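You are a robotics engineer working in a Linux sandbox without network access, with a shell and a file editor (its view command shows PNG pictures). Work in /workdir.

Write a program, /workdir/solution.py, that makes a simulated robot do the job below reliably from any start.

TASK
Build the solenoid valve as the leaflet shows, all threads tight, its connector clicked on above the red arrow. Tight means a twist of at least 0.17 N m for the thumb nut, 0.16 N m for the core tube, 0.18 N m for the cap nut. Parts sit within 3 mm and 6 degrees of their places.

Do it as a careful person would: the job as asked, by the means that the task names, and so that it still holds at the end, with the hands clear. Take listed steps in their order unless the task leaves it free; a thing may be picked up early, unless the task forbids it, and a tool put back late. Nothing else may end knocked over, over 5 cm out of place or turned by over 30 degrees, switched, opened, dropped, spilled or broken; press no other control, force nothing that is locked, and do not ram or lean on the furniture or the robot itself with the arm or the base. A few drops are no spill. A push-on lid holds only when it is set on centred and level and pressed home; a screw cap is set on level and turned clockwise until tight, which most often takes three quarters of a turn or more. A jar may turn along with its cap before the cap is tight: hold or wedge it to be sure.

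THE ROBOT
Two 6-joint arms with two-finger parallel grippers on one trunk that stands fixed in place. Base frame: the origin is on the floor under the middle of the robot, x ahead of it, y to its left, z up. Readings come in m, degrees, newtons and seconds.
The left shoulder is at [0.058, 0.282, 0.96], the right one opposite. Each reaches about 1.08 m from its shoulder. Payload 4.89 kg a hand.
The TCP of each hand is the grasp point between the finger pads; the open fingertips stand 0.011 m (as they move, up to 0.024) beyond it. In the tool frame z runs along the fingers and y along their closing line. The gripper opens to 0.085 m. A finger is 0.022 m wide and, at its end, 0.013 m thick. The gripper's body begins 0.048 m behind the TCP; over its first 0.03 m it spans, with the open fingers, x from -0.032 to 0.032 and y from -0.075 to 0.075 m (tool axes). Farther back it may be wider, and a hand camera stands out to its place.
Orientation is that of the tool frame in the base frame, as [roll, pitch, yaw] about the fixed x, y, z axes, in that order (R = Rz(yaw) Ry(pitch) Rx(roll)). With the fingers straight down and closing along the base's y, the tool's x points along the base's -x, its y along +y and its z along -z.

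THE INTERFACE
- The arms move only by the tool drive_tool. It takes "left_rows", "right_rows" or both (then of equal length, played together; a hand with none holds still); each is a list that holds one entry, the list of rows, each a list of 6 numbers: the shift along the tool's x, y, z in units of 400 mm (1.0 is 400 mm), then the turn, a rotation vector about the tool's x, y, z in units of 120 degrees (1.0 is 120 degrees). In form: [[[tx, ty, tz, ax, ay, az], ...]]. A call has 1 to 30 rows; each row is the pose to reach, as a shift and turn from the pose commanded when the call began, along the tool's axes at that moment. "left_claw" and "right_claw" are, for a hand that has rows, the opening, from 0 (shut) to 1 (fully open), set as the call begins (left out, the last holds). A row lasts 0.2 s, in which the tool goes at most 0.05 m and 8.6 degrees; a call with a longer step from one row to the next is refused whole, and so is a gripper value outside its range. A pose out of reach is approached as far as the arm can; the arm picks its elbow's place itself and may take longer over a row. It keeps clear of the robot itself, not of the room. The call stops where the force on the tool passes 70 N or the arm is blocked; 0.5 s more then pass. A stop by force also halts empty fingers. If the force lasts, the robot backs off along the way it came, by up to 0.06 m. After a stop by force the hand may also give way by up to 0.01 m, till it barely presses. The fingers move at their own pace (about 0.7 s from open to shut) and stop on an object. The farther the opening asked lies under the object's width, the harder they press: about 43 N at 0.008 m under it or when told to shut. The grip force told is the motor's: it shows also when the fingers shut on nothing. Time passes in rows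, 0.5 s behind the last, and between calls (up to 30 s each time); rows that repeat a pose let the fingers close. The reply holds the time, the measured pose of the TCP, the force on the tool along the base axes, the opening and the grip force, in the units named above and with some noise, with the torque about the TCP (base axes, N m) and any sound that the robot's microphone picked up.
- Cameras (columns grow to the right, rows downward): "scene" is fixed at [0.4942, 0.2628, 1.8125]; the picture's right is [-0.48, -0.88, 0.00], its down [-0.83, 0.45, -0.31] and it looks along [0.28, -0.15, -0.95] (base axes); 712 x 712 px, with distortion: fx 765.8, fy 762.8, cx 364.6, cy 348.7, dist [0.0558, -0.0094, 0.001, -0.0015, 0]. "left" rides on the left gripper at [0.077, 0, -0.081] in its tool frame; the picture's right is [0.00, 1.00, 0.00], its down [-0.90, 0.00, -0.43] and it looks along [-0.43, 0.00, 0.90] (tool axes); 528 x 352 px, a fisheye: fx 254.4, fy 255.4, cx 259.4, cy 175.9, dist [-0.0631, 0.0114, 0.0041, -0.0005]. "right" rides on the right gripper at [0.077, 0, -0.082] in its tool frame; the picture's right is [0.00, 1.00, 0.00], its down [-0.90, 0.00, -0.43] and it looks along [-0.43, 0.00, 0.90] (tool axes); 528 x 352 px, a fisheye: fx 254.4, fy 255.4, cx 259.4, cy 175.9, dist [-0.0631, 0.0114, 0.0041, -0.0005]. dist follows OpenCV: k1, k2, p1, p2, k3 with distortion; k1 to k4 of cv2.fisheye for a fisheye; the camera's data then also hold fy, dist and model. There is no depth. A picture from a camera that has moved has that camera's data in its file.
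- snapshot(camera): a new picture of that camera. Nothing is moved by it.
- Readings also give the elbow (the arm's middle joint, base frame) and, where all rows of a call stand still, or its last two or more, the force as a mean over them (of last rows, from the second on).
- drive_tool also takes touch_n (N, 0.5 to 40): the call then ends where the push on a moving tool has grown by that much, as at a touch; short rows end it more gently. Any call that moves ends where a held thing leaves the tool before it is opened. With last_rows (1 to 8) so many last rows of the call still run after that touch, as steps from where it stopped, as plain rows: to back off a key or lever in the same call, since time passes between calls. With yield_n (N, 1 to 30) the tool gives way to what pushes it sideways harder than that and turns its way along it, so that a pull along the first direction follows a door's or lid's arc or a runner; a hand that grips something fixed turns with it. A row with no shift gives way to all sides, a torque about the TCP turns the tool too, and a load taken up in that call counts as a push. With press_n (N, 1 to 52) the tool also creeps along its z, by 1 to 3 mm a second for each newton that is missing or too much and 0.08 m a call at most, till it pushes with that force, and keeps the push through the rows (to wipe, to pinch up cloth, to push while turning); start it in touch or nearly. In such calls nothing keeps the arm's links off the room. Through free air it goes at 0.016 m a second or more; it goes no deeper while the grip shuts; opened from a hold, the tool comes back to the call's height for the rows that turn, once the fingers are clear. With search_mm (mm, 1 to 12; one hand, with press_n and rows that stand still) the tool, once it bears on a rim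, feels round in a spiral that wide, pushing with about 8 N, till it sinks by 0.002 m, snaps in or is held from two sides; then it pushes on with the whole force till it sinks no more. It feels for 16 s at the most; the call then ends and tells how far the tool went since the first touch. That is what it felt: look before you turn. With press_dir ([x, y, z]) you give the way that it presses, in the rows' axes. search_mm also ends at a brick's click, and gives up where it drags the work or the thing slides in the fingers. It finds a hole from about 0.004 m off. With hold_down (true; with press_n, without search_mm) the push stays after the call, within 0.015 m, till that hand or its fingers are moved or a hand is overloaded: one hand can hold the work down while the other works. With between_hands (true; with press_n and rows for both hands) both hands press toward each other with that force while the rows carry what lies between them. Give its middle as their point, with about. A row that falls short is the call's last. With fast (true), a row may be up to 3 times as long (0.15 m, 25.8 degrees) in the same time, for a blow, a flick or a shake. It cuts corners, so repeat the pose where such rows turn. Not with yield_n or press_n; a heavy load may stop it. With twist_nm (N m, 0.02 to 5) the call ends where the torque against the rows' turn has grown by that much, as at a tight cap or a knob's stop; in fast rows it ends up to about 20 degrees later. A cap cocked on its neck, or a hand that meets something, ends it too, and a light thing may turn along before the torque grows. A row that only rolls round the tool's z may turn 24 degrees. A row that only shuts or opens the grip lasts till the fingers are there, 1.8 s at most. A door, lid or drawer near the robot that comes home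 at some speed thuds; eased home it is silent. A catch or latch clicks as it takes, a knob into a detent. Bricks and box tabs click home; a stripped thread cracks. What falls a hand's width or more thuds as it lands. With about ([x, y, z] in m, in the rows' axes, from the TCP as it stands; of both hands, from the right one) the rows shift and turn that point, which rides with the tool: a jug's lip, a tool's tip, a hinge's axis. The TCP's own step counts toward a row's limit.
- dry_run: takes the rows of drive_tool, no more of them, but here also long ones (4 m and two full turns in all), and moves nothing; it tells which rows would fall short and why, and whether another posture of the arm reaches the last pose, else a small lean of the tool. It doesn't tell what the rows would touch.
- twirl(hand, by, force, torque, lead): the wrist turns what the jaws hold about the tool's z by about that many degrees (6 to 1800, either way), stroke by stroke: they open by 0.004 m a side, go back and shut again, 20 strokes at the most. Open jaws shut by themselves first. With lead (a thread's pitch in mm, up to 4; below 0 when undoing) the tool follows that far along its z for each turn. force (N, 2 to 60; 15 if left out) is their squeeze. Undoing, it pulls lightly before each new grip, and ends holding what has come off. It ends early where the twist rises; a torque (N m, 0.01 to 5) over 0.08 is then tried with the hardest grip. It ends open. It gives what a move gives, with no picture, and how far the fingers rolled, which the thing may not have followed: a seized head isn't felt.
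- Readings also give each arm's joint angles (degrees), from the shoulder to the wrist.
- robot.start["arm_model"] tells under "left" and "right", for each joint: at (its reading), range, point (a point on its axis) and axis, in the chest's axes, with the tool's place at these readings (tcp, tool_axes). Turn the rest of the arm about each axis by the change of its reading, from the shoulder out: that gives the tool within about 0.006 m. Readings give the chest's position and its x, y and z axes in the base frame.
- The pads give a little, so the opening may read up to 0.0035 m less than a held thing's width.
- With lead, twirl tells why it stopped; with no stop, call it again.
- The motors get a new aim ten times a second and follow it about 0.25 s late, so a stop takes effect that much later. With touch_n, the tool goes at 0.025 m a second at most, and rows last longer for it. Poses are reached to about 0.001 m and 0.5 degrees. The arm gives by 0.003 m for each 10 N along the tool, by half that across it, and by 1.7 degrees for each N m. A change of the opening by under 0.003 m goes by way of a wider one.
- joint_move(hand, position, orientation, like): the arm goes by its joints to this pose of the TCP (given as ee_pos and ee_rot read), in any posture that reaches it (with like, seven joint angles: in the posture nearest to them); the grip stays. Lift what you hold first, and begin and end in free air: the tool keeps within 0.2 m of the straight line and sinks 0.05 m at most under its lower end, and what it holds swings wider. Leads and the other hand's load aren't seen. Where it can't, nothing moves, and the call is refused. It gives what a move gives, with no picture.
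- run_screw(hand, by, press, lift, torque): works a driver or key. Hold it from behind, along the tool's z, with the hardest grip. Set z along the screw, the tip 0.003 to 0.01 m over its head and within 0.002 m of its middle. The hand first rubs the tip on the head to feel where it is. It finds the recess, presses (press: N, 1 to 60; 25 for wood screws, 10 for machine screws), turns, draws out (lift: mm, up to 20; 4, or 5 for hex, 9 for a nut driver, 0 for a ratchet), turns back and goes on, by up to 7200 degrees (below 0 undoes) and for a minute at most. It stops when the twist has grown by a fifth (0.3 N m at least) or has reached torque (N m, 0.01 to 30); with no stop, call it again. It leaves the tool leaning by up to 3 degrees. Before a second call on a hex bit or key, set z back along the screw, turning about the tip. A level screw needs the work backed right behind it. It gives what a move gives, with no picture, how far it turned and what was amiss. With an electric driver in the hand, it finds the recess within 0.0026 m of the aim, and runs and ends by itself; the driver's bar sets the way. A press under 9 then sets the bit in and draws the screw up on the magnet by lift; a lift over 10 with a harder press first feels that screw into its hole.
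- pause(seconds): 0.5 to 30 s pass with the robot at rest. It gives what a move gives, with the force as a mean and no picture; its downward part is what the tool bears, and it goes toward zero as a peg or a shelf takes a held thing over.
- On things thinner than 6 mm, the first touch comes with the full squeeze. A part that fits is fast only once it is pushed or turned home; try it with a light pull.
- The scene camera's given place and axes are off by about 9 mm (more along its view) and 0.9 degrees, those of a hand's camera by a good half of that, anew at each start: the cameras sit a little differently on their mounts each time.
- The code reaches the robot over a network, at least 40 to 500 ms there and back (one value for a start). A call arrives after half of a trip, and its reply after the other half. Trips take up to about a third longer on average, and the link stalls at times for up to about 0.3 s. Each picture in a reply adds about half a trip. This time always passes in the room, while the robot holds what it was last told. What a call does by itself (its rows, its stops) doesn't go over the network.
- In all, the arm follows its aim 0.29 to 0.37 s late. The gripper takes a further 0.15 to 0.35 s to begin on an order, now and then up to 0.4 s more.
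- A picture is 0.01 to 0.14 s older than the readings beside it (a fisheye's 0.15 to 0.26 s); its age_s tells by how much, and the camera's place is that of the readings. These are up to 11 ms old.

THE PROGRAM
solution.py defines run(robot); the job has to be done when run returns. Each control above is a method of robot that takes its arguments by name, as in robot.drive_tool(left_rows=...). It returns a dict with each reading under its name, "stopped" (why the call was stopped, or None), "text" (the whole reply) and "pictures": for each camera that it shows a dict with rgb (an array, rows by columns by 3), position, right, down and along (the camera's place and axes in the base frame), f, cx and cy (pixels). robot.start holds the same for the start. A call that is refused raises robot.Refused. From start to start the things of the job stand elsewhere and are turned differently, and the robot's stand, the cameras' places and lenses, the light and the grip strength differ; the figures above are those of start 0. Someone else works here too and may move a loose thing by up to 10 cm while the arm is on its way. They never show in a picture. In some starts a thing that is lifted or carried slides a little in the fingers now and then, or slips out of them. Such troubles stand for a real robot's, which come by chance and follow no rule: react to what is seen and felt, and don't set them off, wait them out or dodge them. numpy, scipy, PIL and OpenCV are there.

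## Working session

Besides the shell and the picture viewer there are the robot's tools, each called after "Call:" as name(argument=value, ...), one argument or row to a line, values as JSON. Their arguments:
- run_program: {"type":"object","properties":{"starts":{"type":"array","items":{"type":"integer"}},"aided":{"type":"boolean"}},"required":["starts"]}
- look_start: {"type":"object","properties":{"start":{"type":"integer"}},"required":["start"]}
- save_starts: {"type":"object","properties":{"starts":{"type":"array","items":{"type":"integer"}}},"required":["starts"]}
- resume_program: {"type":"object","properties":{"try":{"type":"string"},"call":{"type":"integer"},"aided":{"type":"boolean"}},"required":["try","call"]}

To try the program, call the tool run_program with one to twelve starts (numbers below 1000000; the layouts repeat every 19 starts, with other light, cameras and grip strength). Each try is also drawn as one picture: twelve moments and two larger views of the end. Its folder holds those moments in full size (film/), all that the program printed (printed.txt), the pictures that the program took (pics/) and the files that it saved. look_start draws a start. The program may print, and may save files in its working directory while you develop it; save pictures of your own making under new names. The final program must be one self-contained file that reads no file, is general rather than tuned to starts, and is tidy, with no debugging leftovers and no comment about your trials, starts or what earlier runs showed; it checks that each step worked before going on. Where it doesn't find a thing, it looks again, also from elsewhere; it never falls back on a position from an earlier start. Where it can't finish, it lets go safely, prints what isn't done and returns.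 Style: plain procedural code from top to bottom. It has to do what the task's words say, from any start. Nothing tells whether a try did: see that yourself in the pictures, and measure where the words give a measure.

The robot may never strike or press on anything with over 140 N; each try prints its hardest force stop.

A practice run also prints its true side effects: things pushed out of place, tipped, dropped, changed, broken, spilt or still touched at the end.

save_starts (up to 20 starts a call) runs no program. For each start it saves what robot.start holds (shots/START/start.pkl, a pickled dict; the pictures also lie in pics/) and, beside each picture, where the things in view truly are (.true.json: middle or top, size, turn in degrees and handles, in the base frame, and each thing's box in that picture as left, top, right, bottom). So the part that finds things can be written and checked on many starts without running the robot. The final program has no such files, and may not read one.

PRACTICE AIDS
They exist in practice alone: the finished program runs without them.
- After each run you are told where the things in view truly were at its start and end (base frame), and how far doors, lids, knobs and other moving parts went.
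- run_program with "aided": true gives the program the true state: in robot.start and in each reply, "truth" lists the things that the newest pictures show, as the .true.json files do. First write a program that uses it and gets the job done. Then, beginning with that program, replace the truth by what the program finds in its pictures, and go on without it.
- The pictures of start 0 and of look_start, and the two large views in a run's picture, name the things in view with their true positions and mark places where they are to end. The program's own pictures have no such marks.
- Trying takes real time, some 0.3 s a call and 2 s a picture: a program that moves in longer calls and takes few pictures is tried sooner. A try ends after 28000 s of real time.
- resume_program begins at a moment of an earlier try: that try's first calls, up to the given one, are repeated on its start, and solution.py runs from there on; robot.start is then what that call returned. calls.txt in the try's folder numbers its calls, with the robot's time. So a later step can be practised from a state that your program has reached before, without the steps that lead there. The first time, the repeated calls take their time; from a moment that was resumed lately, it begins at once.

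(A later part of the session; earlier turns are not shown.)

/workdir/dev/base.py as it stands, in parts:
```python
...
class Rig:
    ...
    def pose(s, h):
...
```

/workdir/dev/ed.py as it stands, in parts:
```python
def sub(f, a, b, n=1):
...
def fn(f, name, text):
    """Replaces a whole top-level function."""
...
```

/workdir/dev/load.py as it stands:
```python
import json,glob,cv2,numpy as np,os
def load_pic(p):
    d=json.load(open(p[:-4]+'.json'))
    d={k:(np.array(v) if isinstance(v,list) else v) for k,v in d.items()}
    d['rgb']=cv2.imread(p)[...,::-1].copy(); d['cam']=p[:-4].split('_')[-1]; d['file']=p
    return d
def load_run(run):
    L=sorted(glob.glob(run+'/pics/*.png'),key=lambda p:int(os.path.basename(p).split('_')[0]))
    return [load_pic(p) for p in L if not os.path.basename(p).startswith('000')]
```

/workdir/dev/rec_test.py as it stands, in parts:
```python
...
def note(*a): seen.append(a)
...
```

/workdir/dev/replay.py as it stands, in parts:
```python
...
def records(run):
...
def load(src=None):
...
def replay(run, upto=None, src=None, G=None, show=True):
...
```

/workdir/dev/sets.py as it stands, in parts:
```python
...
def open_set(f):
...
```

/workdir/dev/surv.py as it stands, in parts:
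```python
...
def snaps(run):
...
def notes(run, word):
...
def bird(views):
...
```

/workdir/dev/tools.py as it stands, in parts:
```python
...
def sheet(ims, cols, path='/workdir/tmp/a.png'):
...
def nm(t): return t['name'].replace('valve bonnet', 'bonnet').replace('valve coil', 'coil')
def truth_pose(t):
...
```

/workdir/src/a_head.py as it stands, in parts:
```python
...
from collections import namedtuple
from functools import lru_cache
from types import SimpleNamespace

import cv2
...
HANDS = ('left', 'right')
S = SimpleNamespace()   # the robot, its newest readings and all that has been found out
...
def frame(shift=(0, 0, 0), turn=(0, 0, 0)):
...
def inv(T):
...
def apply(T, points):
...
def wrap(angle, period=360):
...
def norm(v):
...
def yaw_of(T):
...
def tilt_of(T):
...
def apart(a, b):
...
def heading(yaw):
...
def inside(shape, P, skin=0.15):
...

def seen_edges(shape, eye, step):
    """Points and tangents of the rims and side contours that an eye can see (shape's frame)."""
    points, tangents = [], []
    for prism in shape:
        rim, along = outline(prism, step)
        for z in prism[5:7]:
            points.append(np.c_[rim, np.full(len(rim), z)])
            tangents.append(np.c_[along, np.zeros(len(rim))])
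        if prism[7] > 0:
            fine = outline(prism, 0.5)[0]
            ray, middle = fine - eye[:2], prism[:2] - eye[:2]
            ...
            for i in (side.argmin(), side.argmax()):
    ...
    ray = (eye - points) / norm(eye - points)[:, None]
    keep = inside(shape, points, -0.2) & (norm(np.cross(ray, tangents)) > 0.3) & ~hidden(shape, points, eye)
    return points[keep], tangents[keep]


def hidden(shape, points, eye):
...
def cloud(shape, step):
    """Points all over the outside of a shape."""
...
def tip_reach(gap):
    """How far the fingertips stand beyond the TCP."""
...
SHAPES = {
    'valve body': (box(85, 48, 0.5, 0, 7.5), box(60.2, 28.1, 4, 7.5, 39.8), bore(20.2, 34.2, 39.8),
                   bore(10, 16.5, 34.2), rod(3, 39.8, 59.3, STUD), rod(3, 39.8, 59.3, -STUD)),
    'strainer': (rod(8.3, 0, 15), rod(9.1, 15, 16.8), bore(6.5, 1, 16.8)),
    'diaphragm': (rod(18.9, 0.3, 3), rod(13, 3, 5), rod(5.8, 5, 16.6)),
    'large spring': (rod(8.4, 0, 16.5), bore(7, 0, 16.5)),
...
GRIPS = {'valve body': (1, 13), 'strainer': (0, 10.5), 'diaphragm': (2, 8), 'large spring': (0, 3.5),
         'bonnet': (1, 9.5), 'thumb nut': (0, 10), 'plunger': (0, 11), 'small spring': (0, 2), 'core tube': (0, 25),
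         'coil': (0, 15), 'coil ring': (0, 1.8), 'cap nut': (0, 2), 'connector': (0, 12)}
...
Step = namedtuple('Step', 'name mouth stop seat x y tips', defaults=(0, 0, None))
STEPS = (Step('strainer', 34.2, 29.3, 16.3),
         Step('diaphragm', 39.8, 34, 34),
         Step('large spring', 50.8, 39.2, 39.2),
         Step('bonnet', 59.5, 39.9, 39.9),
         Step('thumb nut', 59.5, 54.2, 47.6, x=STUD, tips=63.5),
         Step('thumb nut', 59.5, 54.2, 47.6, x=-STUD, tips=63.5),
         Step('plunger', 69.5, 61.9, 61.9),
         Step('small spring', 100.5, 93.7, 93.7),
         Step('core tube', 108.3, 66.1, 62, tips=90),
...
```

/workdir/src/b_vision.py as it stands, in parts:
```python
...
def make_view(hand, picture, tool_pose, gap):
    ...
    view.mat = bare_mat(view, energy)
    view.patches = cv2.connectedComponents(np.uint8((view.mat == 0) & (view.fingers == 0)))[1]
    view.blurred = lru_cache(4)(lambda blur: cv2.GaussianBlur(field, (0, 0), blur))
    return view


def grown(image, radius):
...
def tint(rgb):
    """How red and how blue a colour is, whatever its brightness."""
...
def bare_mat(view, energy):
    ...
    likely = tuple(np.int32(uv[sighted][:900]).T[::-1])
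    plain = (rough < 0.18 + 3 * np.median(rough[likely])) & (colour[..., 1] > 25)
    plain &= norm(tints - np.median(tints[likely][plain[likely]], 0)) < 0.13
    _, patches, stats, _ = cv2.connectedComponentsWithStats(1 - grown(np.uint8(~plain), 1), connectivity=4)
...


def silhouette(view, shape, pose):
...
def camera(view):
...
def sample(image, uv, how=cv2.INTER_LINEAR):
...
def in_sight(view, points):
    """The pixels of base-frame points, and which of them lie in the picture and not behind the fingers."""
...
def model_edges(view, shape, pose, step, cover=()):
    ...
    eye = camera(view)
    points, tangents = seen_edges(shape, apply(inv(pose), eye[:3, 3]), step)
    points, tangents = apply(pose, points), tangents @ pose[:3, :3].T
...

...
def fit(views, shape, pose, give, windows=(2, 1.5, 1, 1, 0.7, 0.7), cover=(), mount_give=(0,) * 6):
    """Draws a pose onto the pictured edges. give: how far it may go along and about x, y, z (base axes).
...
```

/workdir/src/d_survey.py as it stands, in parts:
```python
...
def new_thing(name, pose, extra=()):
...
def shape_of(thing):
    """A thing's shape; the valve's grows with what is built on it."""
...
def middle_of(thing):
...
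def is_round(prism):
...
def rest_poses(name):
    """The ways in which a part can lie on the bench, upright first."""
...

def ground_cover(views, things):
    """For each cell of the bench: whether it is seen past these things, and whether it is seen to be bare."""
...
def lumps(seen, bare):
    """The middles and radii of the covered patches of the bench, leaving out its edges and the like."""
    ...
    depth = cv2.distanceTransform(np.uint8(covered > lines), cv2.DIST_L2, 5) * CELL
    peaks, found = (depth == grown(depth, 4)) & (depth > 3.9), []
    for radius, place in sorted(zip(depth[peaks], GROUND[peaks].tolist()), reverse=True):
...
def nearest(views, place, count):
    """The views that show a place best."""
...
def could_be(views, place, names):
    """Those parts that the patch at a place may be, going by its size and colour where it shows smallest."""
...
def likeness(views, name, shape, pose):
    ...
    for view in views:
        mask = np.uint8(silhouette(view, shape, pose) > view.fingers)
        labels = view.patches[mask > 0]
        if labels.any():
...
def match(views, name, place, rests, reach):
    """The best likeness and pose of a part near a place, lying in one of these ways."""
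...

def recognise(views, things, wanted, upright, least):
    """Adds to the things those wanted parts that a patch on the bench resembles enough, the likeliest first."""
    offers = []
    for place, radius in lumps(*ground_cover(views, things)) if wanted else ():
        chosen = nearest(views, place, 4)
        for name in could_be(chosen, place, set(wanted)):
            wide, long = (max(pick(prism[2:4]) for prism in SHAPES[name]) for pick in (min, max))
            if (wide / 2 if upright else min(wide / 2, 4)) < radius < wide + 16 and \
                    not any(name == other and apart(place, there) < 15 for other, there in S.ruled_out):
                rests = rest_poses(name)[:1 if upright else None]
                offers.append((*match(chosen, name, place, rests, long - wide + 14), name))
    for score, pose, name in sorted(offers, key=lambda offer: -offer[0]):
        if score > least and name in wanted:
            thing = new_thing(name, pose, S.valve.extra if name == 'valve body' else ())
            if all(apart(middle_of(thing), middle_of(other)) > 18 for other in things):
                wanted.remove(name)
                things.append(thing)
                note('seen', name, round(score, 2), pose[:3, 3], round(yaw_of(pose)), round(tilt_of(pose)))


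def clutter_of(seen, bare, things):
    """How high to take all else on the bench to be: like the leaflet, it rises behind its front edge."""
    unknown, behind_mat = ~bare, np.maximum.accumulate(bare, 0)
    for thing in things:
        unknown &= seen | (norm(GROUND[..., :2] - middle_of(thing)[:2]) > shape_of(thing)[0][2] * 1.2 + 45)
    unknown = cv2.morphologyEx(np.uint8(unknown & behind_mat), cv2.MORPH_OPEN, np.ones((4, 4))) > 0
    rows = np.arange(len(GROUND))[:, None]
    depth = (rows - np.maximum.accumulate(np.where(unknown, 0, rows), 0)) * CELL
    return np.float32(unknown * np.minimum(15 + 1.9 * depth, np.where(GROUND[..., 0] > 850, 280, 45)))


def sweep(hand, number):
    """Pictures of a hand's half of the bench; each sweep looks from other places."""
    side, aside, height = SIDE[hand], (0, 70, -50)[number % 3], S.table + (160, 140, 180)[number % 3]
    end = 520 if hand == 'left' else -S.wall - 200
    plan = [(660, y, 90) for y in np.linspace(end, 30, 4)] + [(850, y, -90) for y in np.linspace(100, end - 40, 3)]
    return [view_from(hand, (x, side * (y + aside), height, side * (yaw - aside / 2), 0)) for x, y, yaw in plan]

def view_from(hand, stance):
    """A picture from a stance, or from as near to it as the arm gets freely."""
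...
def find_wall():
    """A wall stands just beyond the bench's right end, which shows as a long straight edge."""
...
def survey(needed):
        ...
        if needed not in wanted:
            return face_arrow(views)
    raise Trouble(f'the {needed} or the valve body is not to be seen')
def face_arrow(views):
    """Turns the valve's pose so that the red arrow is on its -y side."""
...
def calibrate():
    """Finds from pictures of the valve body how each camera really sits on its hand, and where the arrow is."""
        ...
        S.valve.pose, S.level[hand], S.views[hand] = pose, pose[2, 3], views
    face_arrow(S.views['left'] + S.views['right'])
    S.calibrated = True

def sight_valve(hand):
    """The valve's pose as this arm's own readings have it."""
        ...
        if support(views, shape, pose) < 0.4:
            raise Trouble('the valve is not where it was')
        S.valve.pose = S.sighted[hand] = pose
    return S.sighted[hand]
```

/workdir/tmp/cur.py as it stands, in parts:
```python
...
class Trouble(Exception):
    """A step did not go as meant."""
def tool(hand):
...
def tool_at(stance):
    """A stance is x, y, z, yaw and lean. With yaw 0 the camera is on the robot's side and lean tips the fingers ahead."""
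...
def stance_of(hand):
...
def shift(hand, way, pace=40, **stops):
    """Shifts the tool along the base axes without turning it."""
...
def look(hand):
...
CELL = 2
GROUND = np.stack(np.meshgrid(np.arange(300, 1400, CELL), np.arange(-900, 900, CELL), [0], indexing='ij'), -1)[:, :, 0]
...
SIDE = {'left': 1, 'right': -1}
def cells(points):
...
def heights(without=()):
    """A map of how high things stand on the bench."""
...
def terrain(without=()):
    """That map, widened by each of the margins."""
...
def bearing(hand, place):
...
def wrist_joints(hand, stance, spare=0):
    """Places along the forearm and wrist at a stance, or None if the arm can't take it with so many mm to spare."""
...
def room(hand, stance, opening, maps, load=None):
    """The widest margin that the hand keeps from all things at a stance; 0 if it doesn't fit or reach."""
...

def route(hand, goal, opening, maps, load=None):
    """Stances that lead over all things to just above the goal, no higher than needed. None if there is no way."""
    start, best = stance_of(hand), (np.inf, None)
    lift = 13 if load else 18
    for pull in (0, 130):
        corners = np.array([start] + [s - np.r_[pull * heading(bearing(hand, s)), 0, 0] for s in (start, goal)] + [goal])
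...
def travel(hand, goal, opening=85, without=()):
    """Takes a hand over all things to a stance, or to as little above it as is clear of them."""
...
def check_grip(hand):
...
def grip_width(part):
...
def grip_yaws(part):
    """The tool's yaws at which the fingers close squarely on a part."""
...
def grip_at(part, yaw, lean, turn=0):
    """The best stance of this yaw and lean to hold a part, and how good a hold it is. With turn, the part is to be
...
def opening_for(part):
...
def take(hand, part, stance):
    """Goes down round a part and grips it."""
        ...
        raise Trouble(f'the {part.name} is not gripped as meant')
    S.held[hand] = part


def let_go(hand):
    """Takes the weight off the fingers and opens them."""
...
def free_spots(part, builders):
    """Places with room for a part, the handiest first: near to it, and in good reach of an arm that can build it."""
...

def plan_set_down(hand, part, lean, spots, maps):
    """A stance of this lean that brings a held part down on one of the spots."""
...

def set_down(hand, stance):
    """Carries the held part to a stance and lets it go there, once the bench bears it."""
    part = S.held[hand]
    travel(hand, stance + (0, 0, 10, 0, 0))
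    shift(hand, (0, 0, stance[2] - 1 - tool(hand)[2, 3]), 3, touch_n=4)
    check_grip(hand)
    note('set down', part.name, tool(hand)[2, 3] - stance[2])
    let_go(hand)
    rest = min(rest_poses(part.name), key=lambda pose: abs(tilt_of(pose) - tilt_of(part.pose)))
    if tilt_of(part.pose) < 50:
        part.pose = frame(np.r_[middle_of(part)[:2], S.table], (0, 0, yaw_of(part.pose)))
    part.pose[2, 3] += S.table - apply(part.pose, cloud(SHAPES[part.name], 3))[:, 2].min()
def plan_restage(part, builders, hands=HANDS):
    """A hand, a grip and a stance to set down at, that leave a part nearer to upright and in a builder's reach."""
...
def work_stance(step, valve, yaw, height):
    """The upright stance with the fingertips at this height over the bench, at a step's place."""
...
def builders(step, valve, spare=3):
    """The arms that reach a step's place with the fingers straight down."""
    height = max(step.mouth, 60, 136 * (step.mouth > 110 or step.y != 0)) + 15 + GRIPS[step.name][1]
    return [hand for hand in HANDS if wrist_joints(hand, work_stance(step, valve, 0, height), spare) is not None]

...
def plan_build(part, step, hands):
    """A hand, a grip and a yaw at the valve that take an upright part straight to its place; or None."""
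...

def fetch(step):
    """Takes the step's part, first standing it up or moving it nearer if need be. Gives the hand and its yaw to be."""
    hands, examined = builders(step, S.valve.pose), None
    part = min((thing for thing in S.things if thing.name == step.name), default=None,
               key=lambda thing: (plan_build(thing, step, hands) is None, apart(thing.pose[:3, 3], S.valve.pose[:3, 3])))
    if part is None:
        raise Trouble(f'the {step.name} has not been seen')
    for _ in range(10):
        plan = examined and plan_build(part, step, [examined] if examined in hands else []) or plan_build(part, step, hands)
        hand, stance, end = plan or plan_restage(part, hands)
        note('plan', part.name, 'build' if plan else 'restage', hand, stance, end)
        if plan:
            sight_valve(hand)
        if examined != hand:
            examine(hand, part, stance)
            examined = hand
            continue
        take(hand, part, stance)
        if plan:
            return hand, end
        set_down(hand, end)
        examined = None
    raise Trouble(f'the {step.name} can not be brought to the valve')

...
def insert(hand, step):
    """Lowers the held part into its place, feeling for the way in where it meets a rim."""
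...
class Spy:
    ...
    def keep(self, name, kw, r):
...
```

View /workdir/tmp/a.png

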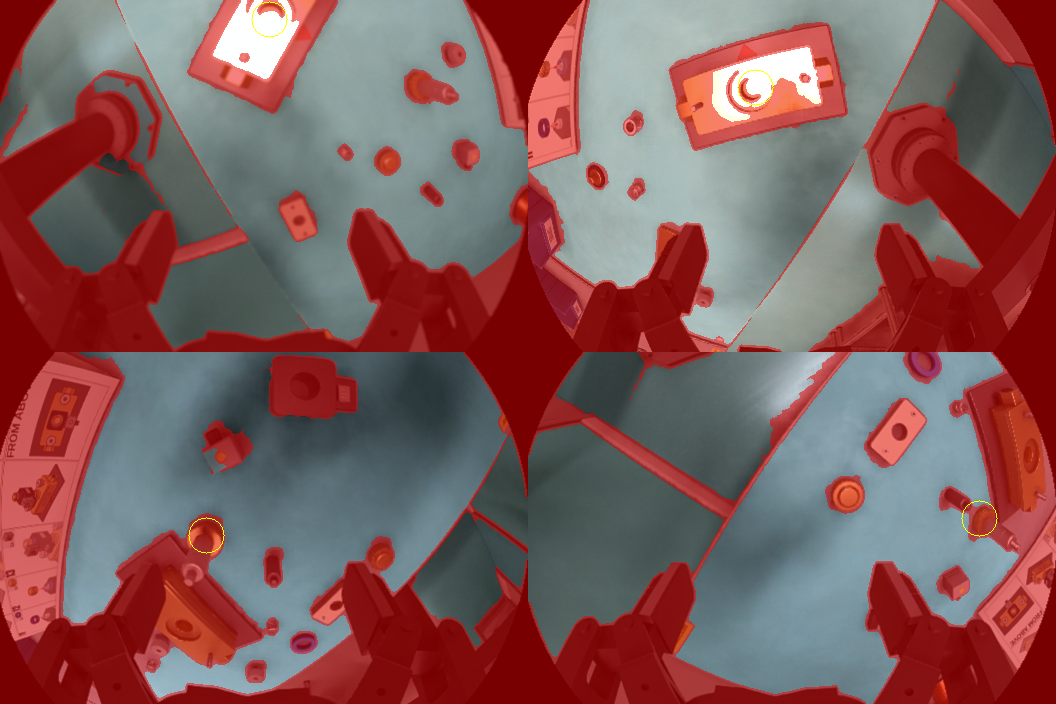

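```bash
cd /workdir; export OMP_NUM_THREADS=1; python3 - <<'E'
import sys; sys.path.insert(0,'dev')
from ed import *
sub('b',"    view.patches = cv2.connectedComponents(np.uint8((view.mat == 0) & (view.fingers == 0)))[1]\n","")
sub('b',"& (colour[..., 1] > 25)\n","& (colour[..., 1] > 25) & (colour.min(2) < 240)\n")
sub('b',"seen_edges(shape, apply(inv(pose), eye[:3, 3]), step)","seen_edges(shape, tuple(np.rint(apply(inv(pose), eye[:3, 3]) / 6) * 6 + 0.1), step)")
sub('a','''def seen_edges(shape, eye, step):
    """Points and tangents of the rims and side contours that an eye can see (shape's frame)."""
    points, tangents = [], []''','''@lru_cache(2000)
def seen_edges(shape, eye, step):
    """Points and tangents of the rims and side contours that an eye can see (shape's frame)."""
    eye, points, tangents = np.array(eye), [], []''')
sub('a','''    keep = inside(shape, points, -0.2) & (norm(np.cross(ray, tangents)) > 0.3) & ~hidden(shape, points, eye)
''','''    keep = inside(shape, points, -0.2) & (norm(np.cross(ray, tangents)) > 0.3)
    keep[keep] = ~hidden(shape, points[keep], eye)
''')
fn('d','ground_cover','''
def set_aside(views, things):
    """Splits into patches what the views show besides the mat, the fingers and these things."""
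    for view in views:
        known = sum((silhouette(view, shape_of(thing), thing.pose) for thing in things), np.zeros_like(view.mat))
        view.known = (grown(known, 3) > 0) | (view.fingers > 0)
        view.patches = cv2.connectedComponents(np.uint8(~view.known & (view.mat == 0)))[1]


def ground_cover(views, things):
    """For each cell of the bench: whether it is seen past these things, and whether it is seen to be bare."""
    set_aside(views, things)
    bare, seen = 0, 0
    for view in views:
        if not hasattr(view, 'ground'):
            uv, sighted = in_sight(view, GROUND + (0, 0, S.table + 3))
            ray = camera(view)[:3, 3] - GROUND - (0, 0, S.table)
            view.ground = np.float32(uv), np.float32(sighted * (ray[..., 2] / norm(ray)) ** 3)
        uv, weight = view.ground
        weight = weight * (sample(np.uint8(view.known), uv, cv2.INTER_NEAREST) == 0)
        bare, seen = bare + weight * sample(view.mat, uv, cv2.INTER_NEAREST), seen + weight
    return seen > 0.06, (seen > 0.06) & (bare > 0.25 * seen)
''')
sub('d',"mask = np.uint8(silhouette(view, shape, pose) > view.fingers)\n        labels","mask = np.uint8(silhouette(view, shape, pose) > view.known)\n        labels")
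E
cat > tmp/x.py <<'E'
import sys; sys.path.insert(0,'/workdir/dev')
from sets import *
R={}
for f in sorted(glob.glob('/workdir/tmp/set/*'))[::2]:
    views,loose=open_set(f); L=lumps(*ground_cover(views,[S.valve]))
    for t in loose:
        R.setdefault(nm(t),[]).append(max([round(float(r)) for p,r in L if apart(p,truth_pose(t)[:3,3])<10] or [0]))
    R.setdefault('all',[]).append((len(L),sum(r<5 for p,r in L),sum(r<7 for p,r in L)))
for k,v in R.items(): print(k,v if k!='all' else np.array(v).T)
E
python3 tmp/x.py
```

```text
strainer [10, 10, 11, 11, 12, 10, 10, 12, 10]
diaphragm [20, 20, 20, 20, 20, 19, 20, 20, 20]
large spring [10, 9, 10, 10, 10, 9, 9, 10, 10, 10, 8]
bonnet [0, 0, 34, 0, 0, 0, 0, 0, 0, 0, 0]
plunger [10, 10, 8, 10, 9, 9, 10, 10, 10, 12, 12]
small spring [8, 8, 8, 7, 8, 7, 8, 6, 6, 7, 6, 7]
coil [0, 31, 29, 26, 25, 29, 28, 31, 19, 0, 31, 19, 26, 28]
coil ring [18, 18, 18, 18, 17, 18, 17, 19, 18, 18, 18, 18, 18, 18]
thumb nut [14, 14, 13, 13, 14, 15, 15, 14, 14, 15, 14, 13, 14, 14, 14, 15, 14, 14, 16, 15, 15, 13]
core tube [19, 19, 19, 19, 19, 20, 19, 19, 20, 19, 16, 18]
cap nut [16, 16, 16, 16, 16, 16, 16, 15, 16, 15, 16, 16, 15, 16]
connector [16, 17, 16, 16, 15, 18, 13, 16, 18, 20, 16, 18, 18, 16]
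all [[36 38 28 29 59 39 56 47 43 46 47 42 36 52]
 [12 22  2 12 28 16 21 13 10  4 12  5  9 25]
 [12 23  2 13 29 17 32 14 11  5 14  7 11 27]]
```

```bash
cd /workdir; export OMP_NUM_THREADS=1; python3 - <<'E'
import sys; sys.path.insert(0,'dev')
from ed import *
fn('d','ground_cover','''
def ground_cover(views, things):
    """For each cell of the bench: whether it is seen past these things, and whether it is seen to be bare."""
    set_aside(views, things)
    bare, seen, ground = 0, 0, np.float32(GROUND + (0, 0, S.table + 3))
    for view in views:
        uv, sighted = in_sight(view, ground)
        ray = camera(view)[:3, 3] - ground
        weight = sighted * (ray[..., 2] / norm(ray)) ** 3 * (sample(np.uint8(view.known), uv, cv2.INTER_NEAREST) == 0)
        bare, seen = bare + weight * sample(view.mat, uv, cv2.INTER_NEAREST), seen + weight
    return seen > 0.06, (seen > 0.06) & (bare > 0.25 * seen)
''')
sub('d',"(depth > 3.9)","(depth > 4.9)")
E
cat > dev/plan_real.py <<'E'
"""The planner on cached sweeps: true parts, clutter from the pictures."""
import sys; sys.path.insert(0,'/workdir/dev')
from sets import *
import tools; tools.note=lambda *a:None
def setup(f):
    views,loose=open_set(f); run=pickle.load(open(f,'rb'))['run']; st=replay.records(run)[0][2]; chest=np.array(st['chest position'])
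    things=[S.valve]+[new_thing(nm(t),truth_pose(t)) for t in loose]
    vars(S).update(last=st,things=things,sighted={},level=dict.fromkeys(HANDS,740),disturbed=False,held=dict.fromkeys(HANDS),
        shoulder={h:1000*(chest+st['arm_model'][h]['point'][0]) for h in HANDS},area=cv2.boundingRect(np.float32([t.pose[:2,3] for t in things])))
    S.clutter=clutter_of(*ground_cover(views,things),things); return views
def picture(views):
    im=bird(views); h=heights(); im[S.clutter>0]=(im[S.clutter>0]*0.4+np.c_[np.zeros((S.clutter>0).sum()),S.clutter[S.clutter>0].clip(0,140),np.full((S.clutter>0).sum(),140)]).astype(np.uint8)
    im[(h>0)&(S.clutter==0)]//=np.uint8(2)
    return im[110:450,100:800][::-1,::-1].copy()
if __name__=='__main__':
  ims=[]
  for f in sys.argv[1:]:
    views=setup(f); ims.append(picture(views)); t0=time.time(); out=[]
    for step in STEPS[S.done:]:
        hands=builders(step,S.valve.pose); parts=[t for t in S.things if t.name==step.name]
        if not parts: continue
        part=parts[0]; plan=plan_build(part,step,hands)
        if not hands: out.append(step.name+' NOBUILDER')
        elif not plan:
            try: h,a,b=plan_restage(part,hands); out.append('%s restage %s lean %d by %.0f'%(step.name,h[0],a[4],apart(a,b)))
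            except Trouble as e: out.append(step.name+' FAIL at %s'%part.pose[:2,3])
        S.things=[t for t in S.things if t is not part]
    print(f[-18:-4],'%.1fs'%(time.time()-t0),'; '.join(out),flush=True)
  sheet(ims,2)
E
python3 dev/plan_real.py $PWD/tmp/set/015_start{2_0124,16_0184,13_0203,0_0247,16_0006,2_0006}.pkl
```

```text
15_start2_0124 5.1s plunger FAIL at [1052. -388.]; connector restage r lean -43 by 54
5_start16_0184 3.7s coil FAIL at [ 856.52 -583.71]
5_start13_0203 3.7s connector restage r lean 0 by 324
15_start0_0247 10.7s small spring restage r lean 0 by 221; core tube restage r lean 0 by 307; coil ring restage r lean 0 by 102; cap nut restage r lean 0 by 314
5_start16_0006 5.1s strainer restage r lean -15 by 97
15_start2_0006 5.8s plunger FAIL at [1052. -388.]; coil FAIL at [ 746.1  -265.73]
```

View /workdir/tmp/a.png

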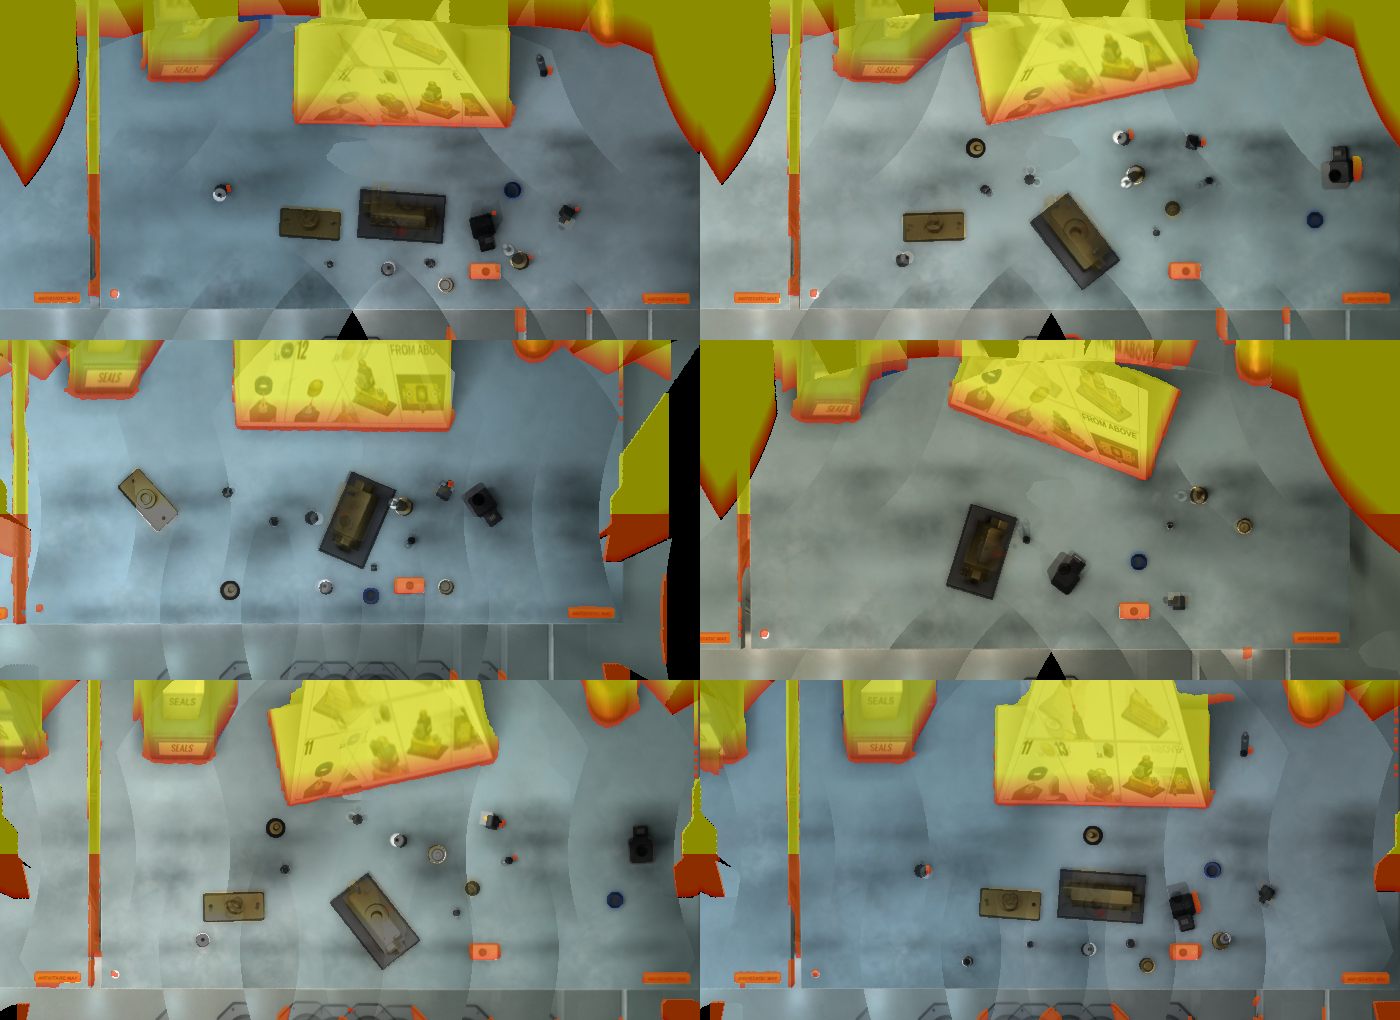

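```bash
cd /workdir; export OMP_NUM_THREADS=1; python3 - <<'E'
import sys; sys.path.insert(0,'dev')
from ed import *
fn('d','clutter_of','''
def clutter_of(seen, bare, things):
    """How high to take all else on the bench to be: like the leaflet, it rises behind its front edge.
    A patch that only hugs a known thing is that thing's shadow."""
    beside = np.zeros_like(bare)
    for thing in things:
        points = apply(thing.pose, cloud(shape_of(thing), 2))
        covered = np.zeros(bare.shape, np.uint8)
        covered[cells(points)] = 1
        beside |= cv2.distanceTransform(1 - covered, cv2.DIST_L2, 5) * CELL < 16 + 0.3 * np.ptp(points[:, 2])
    unknown = np.uint8(~bare & (seen | (grown(np.uint8(beside), 8) == 0)) & np.maximum.accumulate(bare, 0))
    patches = cv2.connectedComponents(cv2.morphologyEx(unknown, cv2.MORPH_OPEN, np.ones((4, 4))))[1]
    unknown = np.isin(patches, patches[(patches > 0) & ~beside])
    rows = np.arange(len(GROUND))[:, None]
    depth = (rows - np.maximum.accumulate(np.where(unknown, 0, rows), 0)) * CELL
    return np.float32(unknown * np.minimum(15 + 1.9 * depth, np.where(GROUND[..., 0] > 850, 280, 45)))
''')
fn('d','recognise','''
def recognise(views, things, wanted, upright, least):
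    """Adds to the things those wanted parts that a patch on the bench resembles enough, the likeliest first."""
    offers = []
    for place, radius in lumps(*ground_cover(views, things)) if wanted else ():
        chosen = nearest(views, place, 4)
        for name in could_be(chosen, place, set(wanted)):
            wide, long = (max(pick(prism[2:4]) for prism in SHAPES[name]) for pick in (min, max))
            if (wide / 2 if upright else min(wide / 2, 4)) < radius < wide + 16:
                score, pose = match(chosen, name, place, rest_poses(name)[:1 if upright else None], long - wide + 14)
                doubts = sum(name == other and apart(place, there) < 20 for other, there in S.doubted)
                offers += [(score / (1 + doubts), pose, name)] * int(score > least)
    for score, pose, name in sorted(offers, key=lambda offer: -offer[0]):
        thing = new_thing(name, pose, S.valve.extra if name == 'valve body' else ())
        if name in wanted and all(apart(middle_of(thing), middle_of(other)) > 18 for other in things):
            wanted.remove(name)
            things.append(thing)
            note('seen', name, round(score, 2), pose[:3, 3], round(yaw_of(pose)), round(tilt_of(pose)))
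''')
fn('d','survey','''
def find_valve(views):
    """Looks for the valve in the views, and tells whether it is there. Its arrow is taken to face as before."""
    found = []
    recognise(views, found, ['valve body'], True, 0.28)
    if found:
        turned = S.valve.pose is not None and abs(wrap(yaw_of(found[0].pose) - yaw_of(S.valve.pose))) > 90
        S.valve.pose, S.sighted = found[0].pose @ frame(turn=(0, 0, 180 * turned)), {}
    return bool(found)


def survey(needed):
    """Finds the valve and all parts that are still to be built, and maps what else stands on the bench."""
    if not S.sweeps:
        find_wall()
    for _ in range(3):
        views = [view for hand in HANDS for view in sweep(hand, S.sweeps)]
        S.sweeps += 1
        if not S.calibrated and (find_valve(views[:len(views) // 2]) or find_valve(views[len(views) // 2:])):
            S.things = [S.valve]
            S.clutter = np.maximum(clutter_of(*ground_cover(views, S.things), S.things), 80)
            calibrate()
        elif not (S.calibrated and find_valve(views)):
            continue
        things, wanted = [S.valve], [step.name for step in STEPS[S.done:]]
        recognise(views, things, wanted, True, 0.35)
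        recognise(views, things, wanted, not S.disturbed, 0.16)
        S.things, S.clutter = things, clutter_of(*ground_cover(views, things), things)
        S.area = S.area or cv2.boundingRect(np.float32([thing.pose[:2, 3] for thing in things]))
        S.disturbed = S.disturbed or bool(wanted)
        if any(thing.name == needed for thing in things):
            return
    raise Trouble(f'the {needed} or the valve body is not to be seen')
''')
fn('d','face_arrow','''
def arrow_side(views, pose):
    """1 if the red arrow shows on the -y side of this pose of the valve, -1 if on the other, 0 if on neither."""
    patch, counts = np.array([(x, y, 7.5) for x in range(-12, 13) for y in range(-47, -29)]), [0, 0]
    for view in views:
        for side in (0, 1):
            uv, sighted = in_sight(view, apply(pose @ frame(turn=(0, 0, 180 * side)), patch))
            tints = tint(sample(view.rgb, uv[None])[0])
            counts[side] += (sighted & (tints[:, 0] > 0.55) & (tints[:, 0] + tints[:, 1] > 0.35)).sum()
    note('arrow', *counts)
    return int(counts[0] > 3 * counts[1] + 30) - int(counts[1] > 3 * counts[0] + 30)
''')
sub('d','''    face_arrow(S.views['left'] + S.views['right'])
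    S.calibrated = True''','''    side = arrow_side(S.views['left'] + S.views['right'], S.valve.pose)
    if not side:
        raise Trouble('the red arrow is not to be seen')
    S.valve.pose, S.calibrated = S.valve.pose @ frame(turn=(0, 0, 90 - 90 * side)), True''')
sub('d','''            raise Trouble('the valve is not where it was')
        S.valve.pose = S.sighted[hand] = pose''','''            raise Trouble('the valve is not where it was')
        if arrow_side(views, pose) < 0:
            S.valve.pose = pose @ frame(turn=(0, 0, 180))
            raise Trouble('the valve has been turned round')
        S.valve.pose = S.sighted[hand] = pose''')
E
cat > tmp/x.py <<'E'
import sys; sys.path.insert(0,'/workdir/dev')
from sets import *
import tools; L=[]; tools.note=lambda *a:L.append(a)
for run in ['015_start0','015_start2','015_start13','015_start16']:
    P=snaps(run); S.wall=float(notes(run,'wall')[-1][1].split()[1])-55
    D=pickle.load(open(glob.glob('/workdir/tmp/set/%s_0006.pkl'%run)[0],'rb')); S.mount=D['mount']
    body=[t for t in D['truth'] if t['name']=='valve body'][0]
    for n,t in notes(run,'calibrated')[-2:]:
        vs=[view(P[k]) for k in sorted(k for k in P if k<=n)[-8:]]; L.clear()
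        print(run,t.split()[1],arrow_side(vs,truth_pose(body)),arrow_side(vs[2:4]+vs[6:],truth_pose(body)),L)
E
python3 tmp/x.py;  python3 dev/plan_real.py $PWD/tmp/set/015_start{2_0124,16_0184,13_0203,0_0247,16_0006,2_0006}.pkl
```

```text
015_start0 left 1 1 [('arrow', np.int64(584), np.int64(0)), ('arrow', np.int64(255), np.int64(0))]
015_start0 right 1 1 [('arrow', np.int64(985), np.int64(0)), ('arrow', np.int64(426), np.int64(0))]
015_start2 left 1 1 [('arrow', np.int64(527), np.int64(0)), ('arrow', np.int64(133), np.int64(0))]
015_start2 right 1 1 [('arrow', np.int64(642), np.int64(0)), ('arrow', np.int64(171), np.int64(0))]
015_start13 left 1 1 [('arrow', np.int64(721), np.int64(0)), ('arrow', np.int64(243), np.int64(0))]
015_start13 right 1 1 [('arrow', np.int64(227), np.int64(0)), ('arrow', np.int64(146), np.int64(0))]
015_start16 left 1 1 [('arrow', np.int64(335), np.int64(0)), ('arrow', np.int64(322), np.int64(0))]
015_start16 right 1 1 [('arrow', np.int64(243), np.int64(0)), ('arrow', np.int64(130), np.int64(0))]
15_start2_0124 5.3s plunger restage r lean 28 by 113
5_start16_0184 3.7s 
5_start13_0203 4.5s connector restage r lean 0 by 324
15_start0_0247 11.3s small spring restage r lean 0 by 221; core tube restage r lean 0 by 307; coil ring restage r lean 0 by 102; cap nut restage r lean 0 by 314
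5_start16_0006 5.2s strainer restage r lean -15 by 97
15_start2_0006 6.1s plunger restage r lean 28 by 113
```

```bash
cd /workdir; export OMP_NUM_THREADS=1; python3 - <<'E'
import sys; sys.path.insert(0,'dev')
from ed import *
sub('a',"Step('large spring', 50.8, 39.2, 39.2)","Step('large spring', 50.8, 40, 39.2)")
sub('a',"Step('small spring', 100.5, 93.7, 93.7)","Step('small spring', 100.5, 95, 93.7)")
sub('c',"    lift = 13 if load else 18\n","    lift = slack(load.name) if load else 18\n")
sub('c','''def route(hand,''','''def slack(name):
    """How high a held part is kept over all things, for it may slide down in the fingers."""
    return 6 + min(20, max(prism[6] for prism in SHAPES[name]) - GRIPS[name][1])


def route(hand,''')
fn('d','survey','''
def survey():
    """Finds the valve and all parts that are still to be built, and maps what else stands on the bench."""
    if not S.sweeps:
        find_wall()
    views = [view for hand in HANDS for view in sweep(hand, S.sweeps)]
    S.sweeps += 1
    half = len(views) // 2
    if not (find_valve(views) if S.calibrated else find_valve(views[:half]) or find_valve(views[half:])):
        raise Trouble('the valve body is not to be seen')
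    if not S.calibrated:
        S.things = [S.valve]
        S.clutter = np.maximum(clutter_of(*ground_cover(views, S.things), S.things), 80)
        calibrate()
    things, wanted = [S.valve], [step.name for step in STEPS[S.done:]]
    recognise(views, things, wanted, True, 0.35)
    recognise(views, things, wanted, S.sweeps == 1, 0.16)
    S.things, S.clutter = things, clutter_of(*ground_cover(views, things), things)
    S.area = S.area or cv2.boundingRect(np.float32([thing.pose[:2, 3] for thing in things]))
''')
fn('e','examine','''
def has_left(view, thing):
    """Whether a view shows bare mat where a thing near it should be."""
    mask = silhouette(view, shape_of(thing), thing.pose) > view.fingers
    return in_sight(view, middle_of(thing))[1] and mask.sum() > 200 and view.mat[mask].mean() > 0.8


def examine(hand, part, stance):
    """Looks closely at a part from over a stance, to make sure of what it is and to learn just how it lies."""
    place, shape = np.r_[middle_of(part)[:2], S.level[hand]], SHAPES[part.name]
    over = stance + (0, 0, max(prism[6] for prism in shape) / 2 + 12, 0, 0)
    above = over + np.r_[77 * heading(stance[3]), 0, 0]
    if stance[4] or room(hand, above + (0, 0, 40, 0, 0), 85, terrain()) < 8:
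        above = over + np.r_[-45 * heading(bearing(hand, stance)), 0, 0] + (0, 0, 20, 0, 0)
    views = [view_from(hand, above)]
    travel(hand, over, min(85, opening_for(part) + 25))
    views.append(look(hand))
    others = [thing for thing in S.things if thing is not part]
    for thing in others if not S.troubles else ():
        if any(has_left(view, thing) for view in views):
            raise Trouble(f'the {thing.name} is not where it was')
    set_aside(views, others)
    found = [match(views, part.name, place, [rest], 12) for rest in rest_poses(part.name)[:None if part.handled else 1]]
    score, pose = max(found, key=lambda f: f[0] * (1.15 if f[0] and abs(tilt_of(f[1]) - tilt_of(part.pose)) < 10 else 1))
    rivals = [match(views, name, place, [np.eye(4)], 12)[0]
              for name in could_be(views, place, {step.name for step in STEPS[S.done:]} - {part.name})]
    note('examined', part.name, [round(float(f[0]), 2) for f in found], np.array(rivals))
    if score < 0.14 or max(rivals, default=0) > 1.25 * score:
        S.doubted.append((part.name, place))
        raise Trouble(f'the {part.name} is not where it seemed to be')
    part.pose = fit(views, shape, pose, (2, 2, 0, 0, 0, 0 if is_round(shape[0]) and tilt_of(pose) < 5 else 3), (1, 0.7, 0.7))
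    note('found', part.name, part.pose[:3, 3], round(yaw_of(part.pose), 1), round(tilt_of(part.pose)))
''')
sub('e',"rest_poses(part.name)[:None if part.handled else 1]]","rest_poses(part.name)[:None if S.sweeps > 1 else 1]]")
fn('e','plan_set_down','''
def set_down_stances(hand, part, yaw_now, lean, spots, maps):
    """Stances of this lean that bring a held part down on one of the spots, the handiest first."""
    for least in (12, 4):
        for spot in spots[:150:3]:
            for yaw in yaw_now + np.array([0, 30, -30, 60, -60, 90, -90, 130, -130, 180, -180]):
                axes = tool_at((0, 0, 0, yaw, lean))
                points = apply(axes @ part.in_tool, cloud(SHAPES[part.name], 3))
                tips = apply(axes, np.array([(x, 0, tip_reach(part.width)) for x in (-11, 11)]))
                sink = min(points[:, 2].min(), tips[:, 2].min() - 1.5)
                stance = np.r_[spot - np.r_[points.mean(0)[:2], sink], yaw, lean]
                if wrist_joints(hand, stance + (0, 0, 20, 0, 0), 3) is not None and \\
                        room(hand, stance, part.width + 9, maps) >= least:
                    yield stance


def landing(name, pose):
    """The pose in which a part comes to rest when it is let go just over the bench."""
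    points = cloud(SHAPES[name], 3)
    if tilt_of(pose) < 50:
        level = frame(turn=(0, 0, yaw_of(pose)))
        pose = frame(apply(pose, points).mean(0) - apply(level, points).mean(0)) @ level
    return frame((0, 0, S.table - apply(pose, points)[:, 2].min())) @ pose
''')
fn('e','set_down','''
def set_down(hand, stance):
    """Carries the held part to a stance and lets it go there, once the bench bears it."""
    part = S.held[hand]
    travel(hand, stance + (0, 0, 10, 0, 0))
    shift(hand, (0, 0, stance[2] - 1 - tool(hand)[2, 3]), 2, touch_n=4)
    check_grip(hand)
    note('set down', part.name, tool(hand)[2, 3] - stance[2])
    let_go(hand)
    part.pose = landing(part.name, part.pose)
''')
fn('e','plan_restage','''
def restagings(part, builders, maps):
    """Hands, grips and stances to set down at, that leave a part nearer to upright and in a builder's reach."""
    spots, tilt = free_spots(part, builders), tilt_of(part.pose)
    points = cloud(SHAPES[part.name], 3)
    tipping = math.degrees(math.atan2(points[points[:, 2] < 1, 0].max(), points[:, 2].mean()))
    goals = [(0, 0)] if tilt < 15 else [(0, 0), (tipping / 3, 2), (tipping * 0.6, 4)] + \\
        [(tilt_of(rest), 12) for rest in rest_poses(part.name) if 15 < tilt_of(rest) < tilt - 25]
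    offers = []
    for hand in HANDS:
        for yaw in grip_yaws(part)[::1 if tilt < 175 else 2]:
            ahead = math.degrees(math.atan2(part.pose[:3, 2] @ heading(yaw), part.pose[2, 2]))
            for turn, cost in [(sign * (abs(ahead) - goal), cost) for goal, cost in goals
                               for sign in ((1, -1) if tilt > 175 else (np.sign(ahead) * (tilt > 15),))]:
                for lean in range(-66, 40, 6) if turn else (0, -15, -25, -35, -43, -50, -57, 15, 28):
                    if -67 < lean + turn < 40:
                        stance, worth = grip_at(part, yaw, lean, turn)
                        space = worth > 1.5 and room(hand, stance, opening_for(part), maps)
                        if space and wrist_joints(hand, stance + (0, 0, 30, 0, 0)) is not None:
                            ease = 4 * (wrist_joints(hand, stance, 12) is not None) - abs(lean) / 15
                            offers.append((worth + 3 * math.log(space) + ease - cost, hand, stance, lean + turn))
    for _, hand, stance, lean in sorted(offers, key=lambda offer: -offer[0])[:12]:
        part.in_tool, part.width = inv(tool_at(stance)) @ part.pose, grip_width(part)
        for goal in islice(set_down_stances(hand, part, stance[3], lean, spots, maps), 0, 60, 4):
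            yield hand, stance, goal
''')
sub('a',"from functools import lru_cache\n","from functools import lru_cache\nfrom itertools import islice\n")
sub('e',"    S.held[hand] = part\n","    S.held[hand], part.as_gripped = part, look(hand)\n")

sub('f',"+ 15 + GRIPS[step.name][1]\n","+ slack(step.name) + 2 + GRIPS[step.name][1]\n")
fn('f','plan_build','''
def plan_build(part, step, hands, at_part, at_valve):
    """A hand, a grip and a yaw at the valve that take an upright part straight to its place; or None."""
    offers, square = [], not is_round(SHAPES[part.name][0])
    for hand in hands if tilt_of(part.pose) < 15 else ():
        valve = S.sighted.get(hand, S.valve.pose)
        facing = bearing(hand, valve[:3, 3]) + 9 * SIDE[hand]
        fits = lru_cache(None)(lambda yaw: room(hand, work_stance(step, valve, yaw, step.stop + GRIPS[part.name][1]),
                                                grip_width(part) + 14, at_valve))
        grip = grip_at(part, grip_yaws(part)[0], 0)[0]
        for yaw in grip_yaws(part):
            stance = np.r_[grip[:3], yaw, 0]
            space = wrist_joints(hand, stance + (0, 0, 50, 0, 0), 3) is not None and \\
                room(hand, stance, opening_for(part), at_part)
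            turn = yaw_of(valve) - yaw_of(part.pose)
            ends = yaw + turn + np.arange(-720, 721, 180 if part.name == 'bonnet' else 360) if square else \\
                round(facing, -1) + np.arange(-60, 61, 30)
            for end in ends if space else ():
                if abs(end - facing) < 160 and fits(end):
                    effort = abs(yaw - stance_of(hand)[3]) / 150 + abs(end - yaw) / 200 + abs(end - facing) / 300
                    reach = max(apart(stance, S.shoulder[hand]), apart(valve[:3, 3], S.shoulder[hand]))
                    offers.append((math.log(min(space, 12) * min(fits(end), 12)) - effort - reach / 200, hand, stance, end))
    return max(offers, key=lambda offer: offer[0])[1:] if offers else None


def plan_move(part, step, near_hand):
    """The next move with a part: hand, grip, and either the yaw at the valve or a stance to set it down at first."""
    hands, maps = builders(step, S.valve.pose), (terrain([part]), terrain([part, S.valve]))
    plan = near_hand in hands and plan_build(part, step, [near_hand], *maps) or plan_build(part, step, hands, *maps)
    if plan:
        return *plan, None
    for hand, stance, goal in restagings(part, hands, maps[0]):
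        landed = new_thing(part.name, landing(part.name, tool_at(goal) @ part.in_tool))
        if tilt_of(landed.pose) > 15 or plan_build(landed, step, hands, *maps):
            return hand, stance, None, goal
    S.doubted.append((part.name, middle_of(part)))
    raise Trouble(f'no way to take hold of the {part.name}')
''')
fn('f','fetch','''
def fetch(step):
    """Takes the step's part, first standing it up or moving it nearer if need be. Gives the hand and its yaw to be."""
    parts = [thing for thing in S.things if thing.name == step.name]
    if not parts:
        raise Trouble(f'the {step.name} has not been seen')
    part, examined = sorted(parts, key=lambda p: apart(p.pose[:3, 3], S.valve.pose[:3, 3]))[S.troubles // 2 % len(parts)], None
    for _ in range(10):
        hand, stance, yaw, goal = plan_move(part, step, examined)
        note('plan', part.name, 'build' if goal is None else 'restage', hand, stance, yaw, goal)
        if goal is None:
            sight_valve(hand)
        if examined != hand:
            examine(hand, part, stance)
            examined = hand
            continue
        take(hand, part, stance)
        if goal is None:
            return hand, yaw
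        set_down(hand, goal)
        examined = None
    raise Trouble(f'the {step.name} can not be brought to the valve')
''')
E
cat dev/replay.py dev/holds.py | head -90
```

```text
"""replay(run, upto=None, src=None): runs the code against a recorded try; returns its globals."""
import sys, glob, os, pickle, time, cv2, numpy as np
class Stop(BaseException): pass
def records(run):
    out = []
    with open(glob.glob('/workdir/runs/%s/calls.pkl' % run)[0], 'rb') as f:
        while True:
            try: out.append(pickle.load(f))
            except (EOFError, pickle.UnpicklingError): return out
def decoded(r):
    r = dict(r); r['pictures'] = {c: dict(p, rgb=cv2.imdecode(p['rgb'], 1)) for c, p in r.get('pictures', {}).items()}
    return r
class Tape:
    class Refused(Exception): pass
    def __init__(self, run, upto):
        self.recs = records(run); self.start = decoded(self.recs[0][2]); self.i = 0; self.upto = upto or 10 ** 9; self.warned = 0
    def __getattr__(self, name):
        def call(**kw):
            self.i += 1
            if self.i >= len(self.recs) or self.i > self.upto: raise Stop('end of tape at %d' % self.i)
            n, k, r = self.recs[self.i]
            if n != name or set(k) != set(kw): raise Stop('diverged at %d: %s %s vs %s %s' % (self.i, name, list(kw), n, list(k)))
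            for key in k:
                if 'rows' in key and abs(np.array(k[key][0][-1]) - kw[key][0][-1]).max() > 0.02 and self.warned < 3:
                    self.warned += 1; print('rows differ at', self.i)
            if 'refused' in r: raise self.Refused(r['refused'])
            return decoded(r)
        return call
def load(src=None):
    text = open(src).read() if src else ''.join(open(f).read() for f in sorted(glob.glob('/workdir/src/*.py')) + ['/workdir/dev/rec.py'])
    open('/workdir/tmp/cur.py', 'w').write(text)
    G = {}; exec(compile(text, '/workdir/tmp/cur.py', 'exec'), G)
    return G
def replay(run, upto=None, src=None, G=None, show=True):
    G = G or load(src)
    if show: G['OUT'] = lambda a, text: print('[%d]' % G['S'].robot.n, text)
    try: G['_run'](G['Spy'](Tape(run, upto), False))
    except Stop as e: print(e)
    return G
if __name__ == '__main__':
    replay(sys.argv[1], int(sys.argv[2]) if len(sys.argv) > 2 else None)
"""Collects the state at every note of some kind while replaying a try with the code it was run with."""
import sys; sys.path.insert(0,'/workdir/dev')
import replay, pickle, copy, os
def grab(run):
    G = replay.load('/workdir/runs/%s/solution.py' % run); S = G['S']; out = []
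    def OUT(a, text):
        if a[0] in ('hold', 'held', 'found', 'inspected', 'calibrated', 'down', 'arrow', 'sighted'):
            out.append(dict(kind=a[0], n=S.robot.n, text=text, done=S.done, mount=copy.deepcopy(S.mount), level=dict(S.level), sighted=copy.deepcopy(S.sighted), wall=S.wall, table=S.table,
                            held=copy.deepcopy(S.held), valve=copy.deepcopy(S.valve), things=copy.deepcopy(S.things), tools={h: G['tool'](h) for h in G['HANDS']}))
    G['OUT'] = OUT
    try: G['_run'](G['Spy'](replay.Tape(run, int(os.environ.get("UPTO", 0))), False))
    except replay.Stop as e: print(e)
    pickle.dump(out, open('/workdir/runs/%s/states.pkl' % run, 'wb'))
if __name__ == '__main__':
    for run in sys.argv[1:]: grab(run)
```

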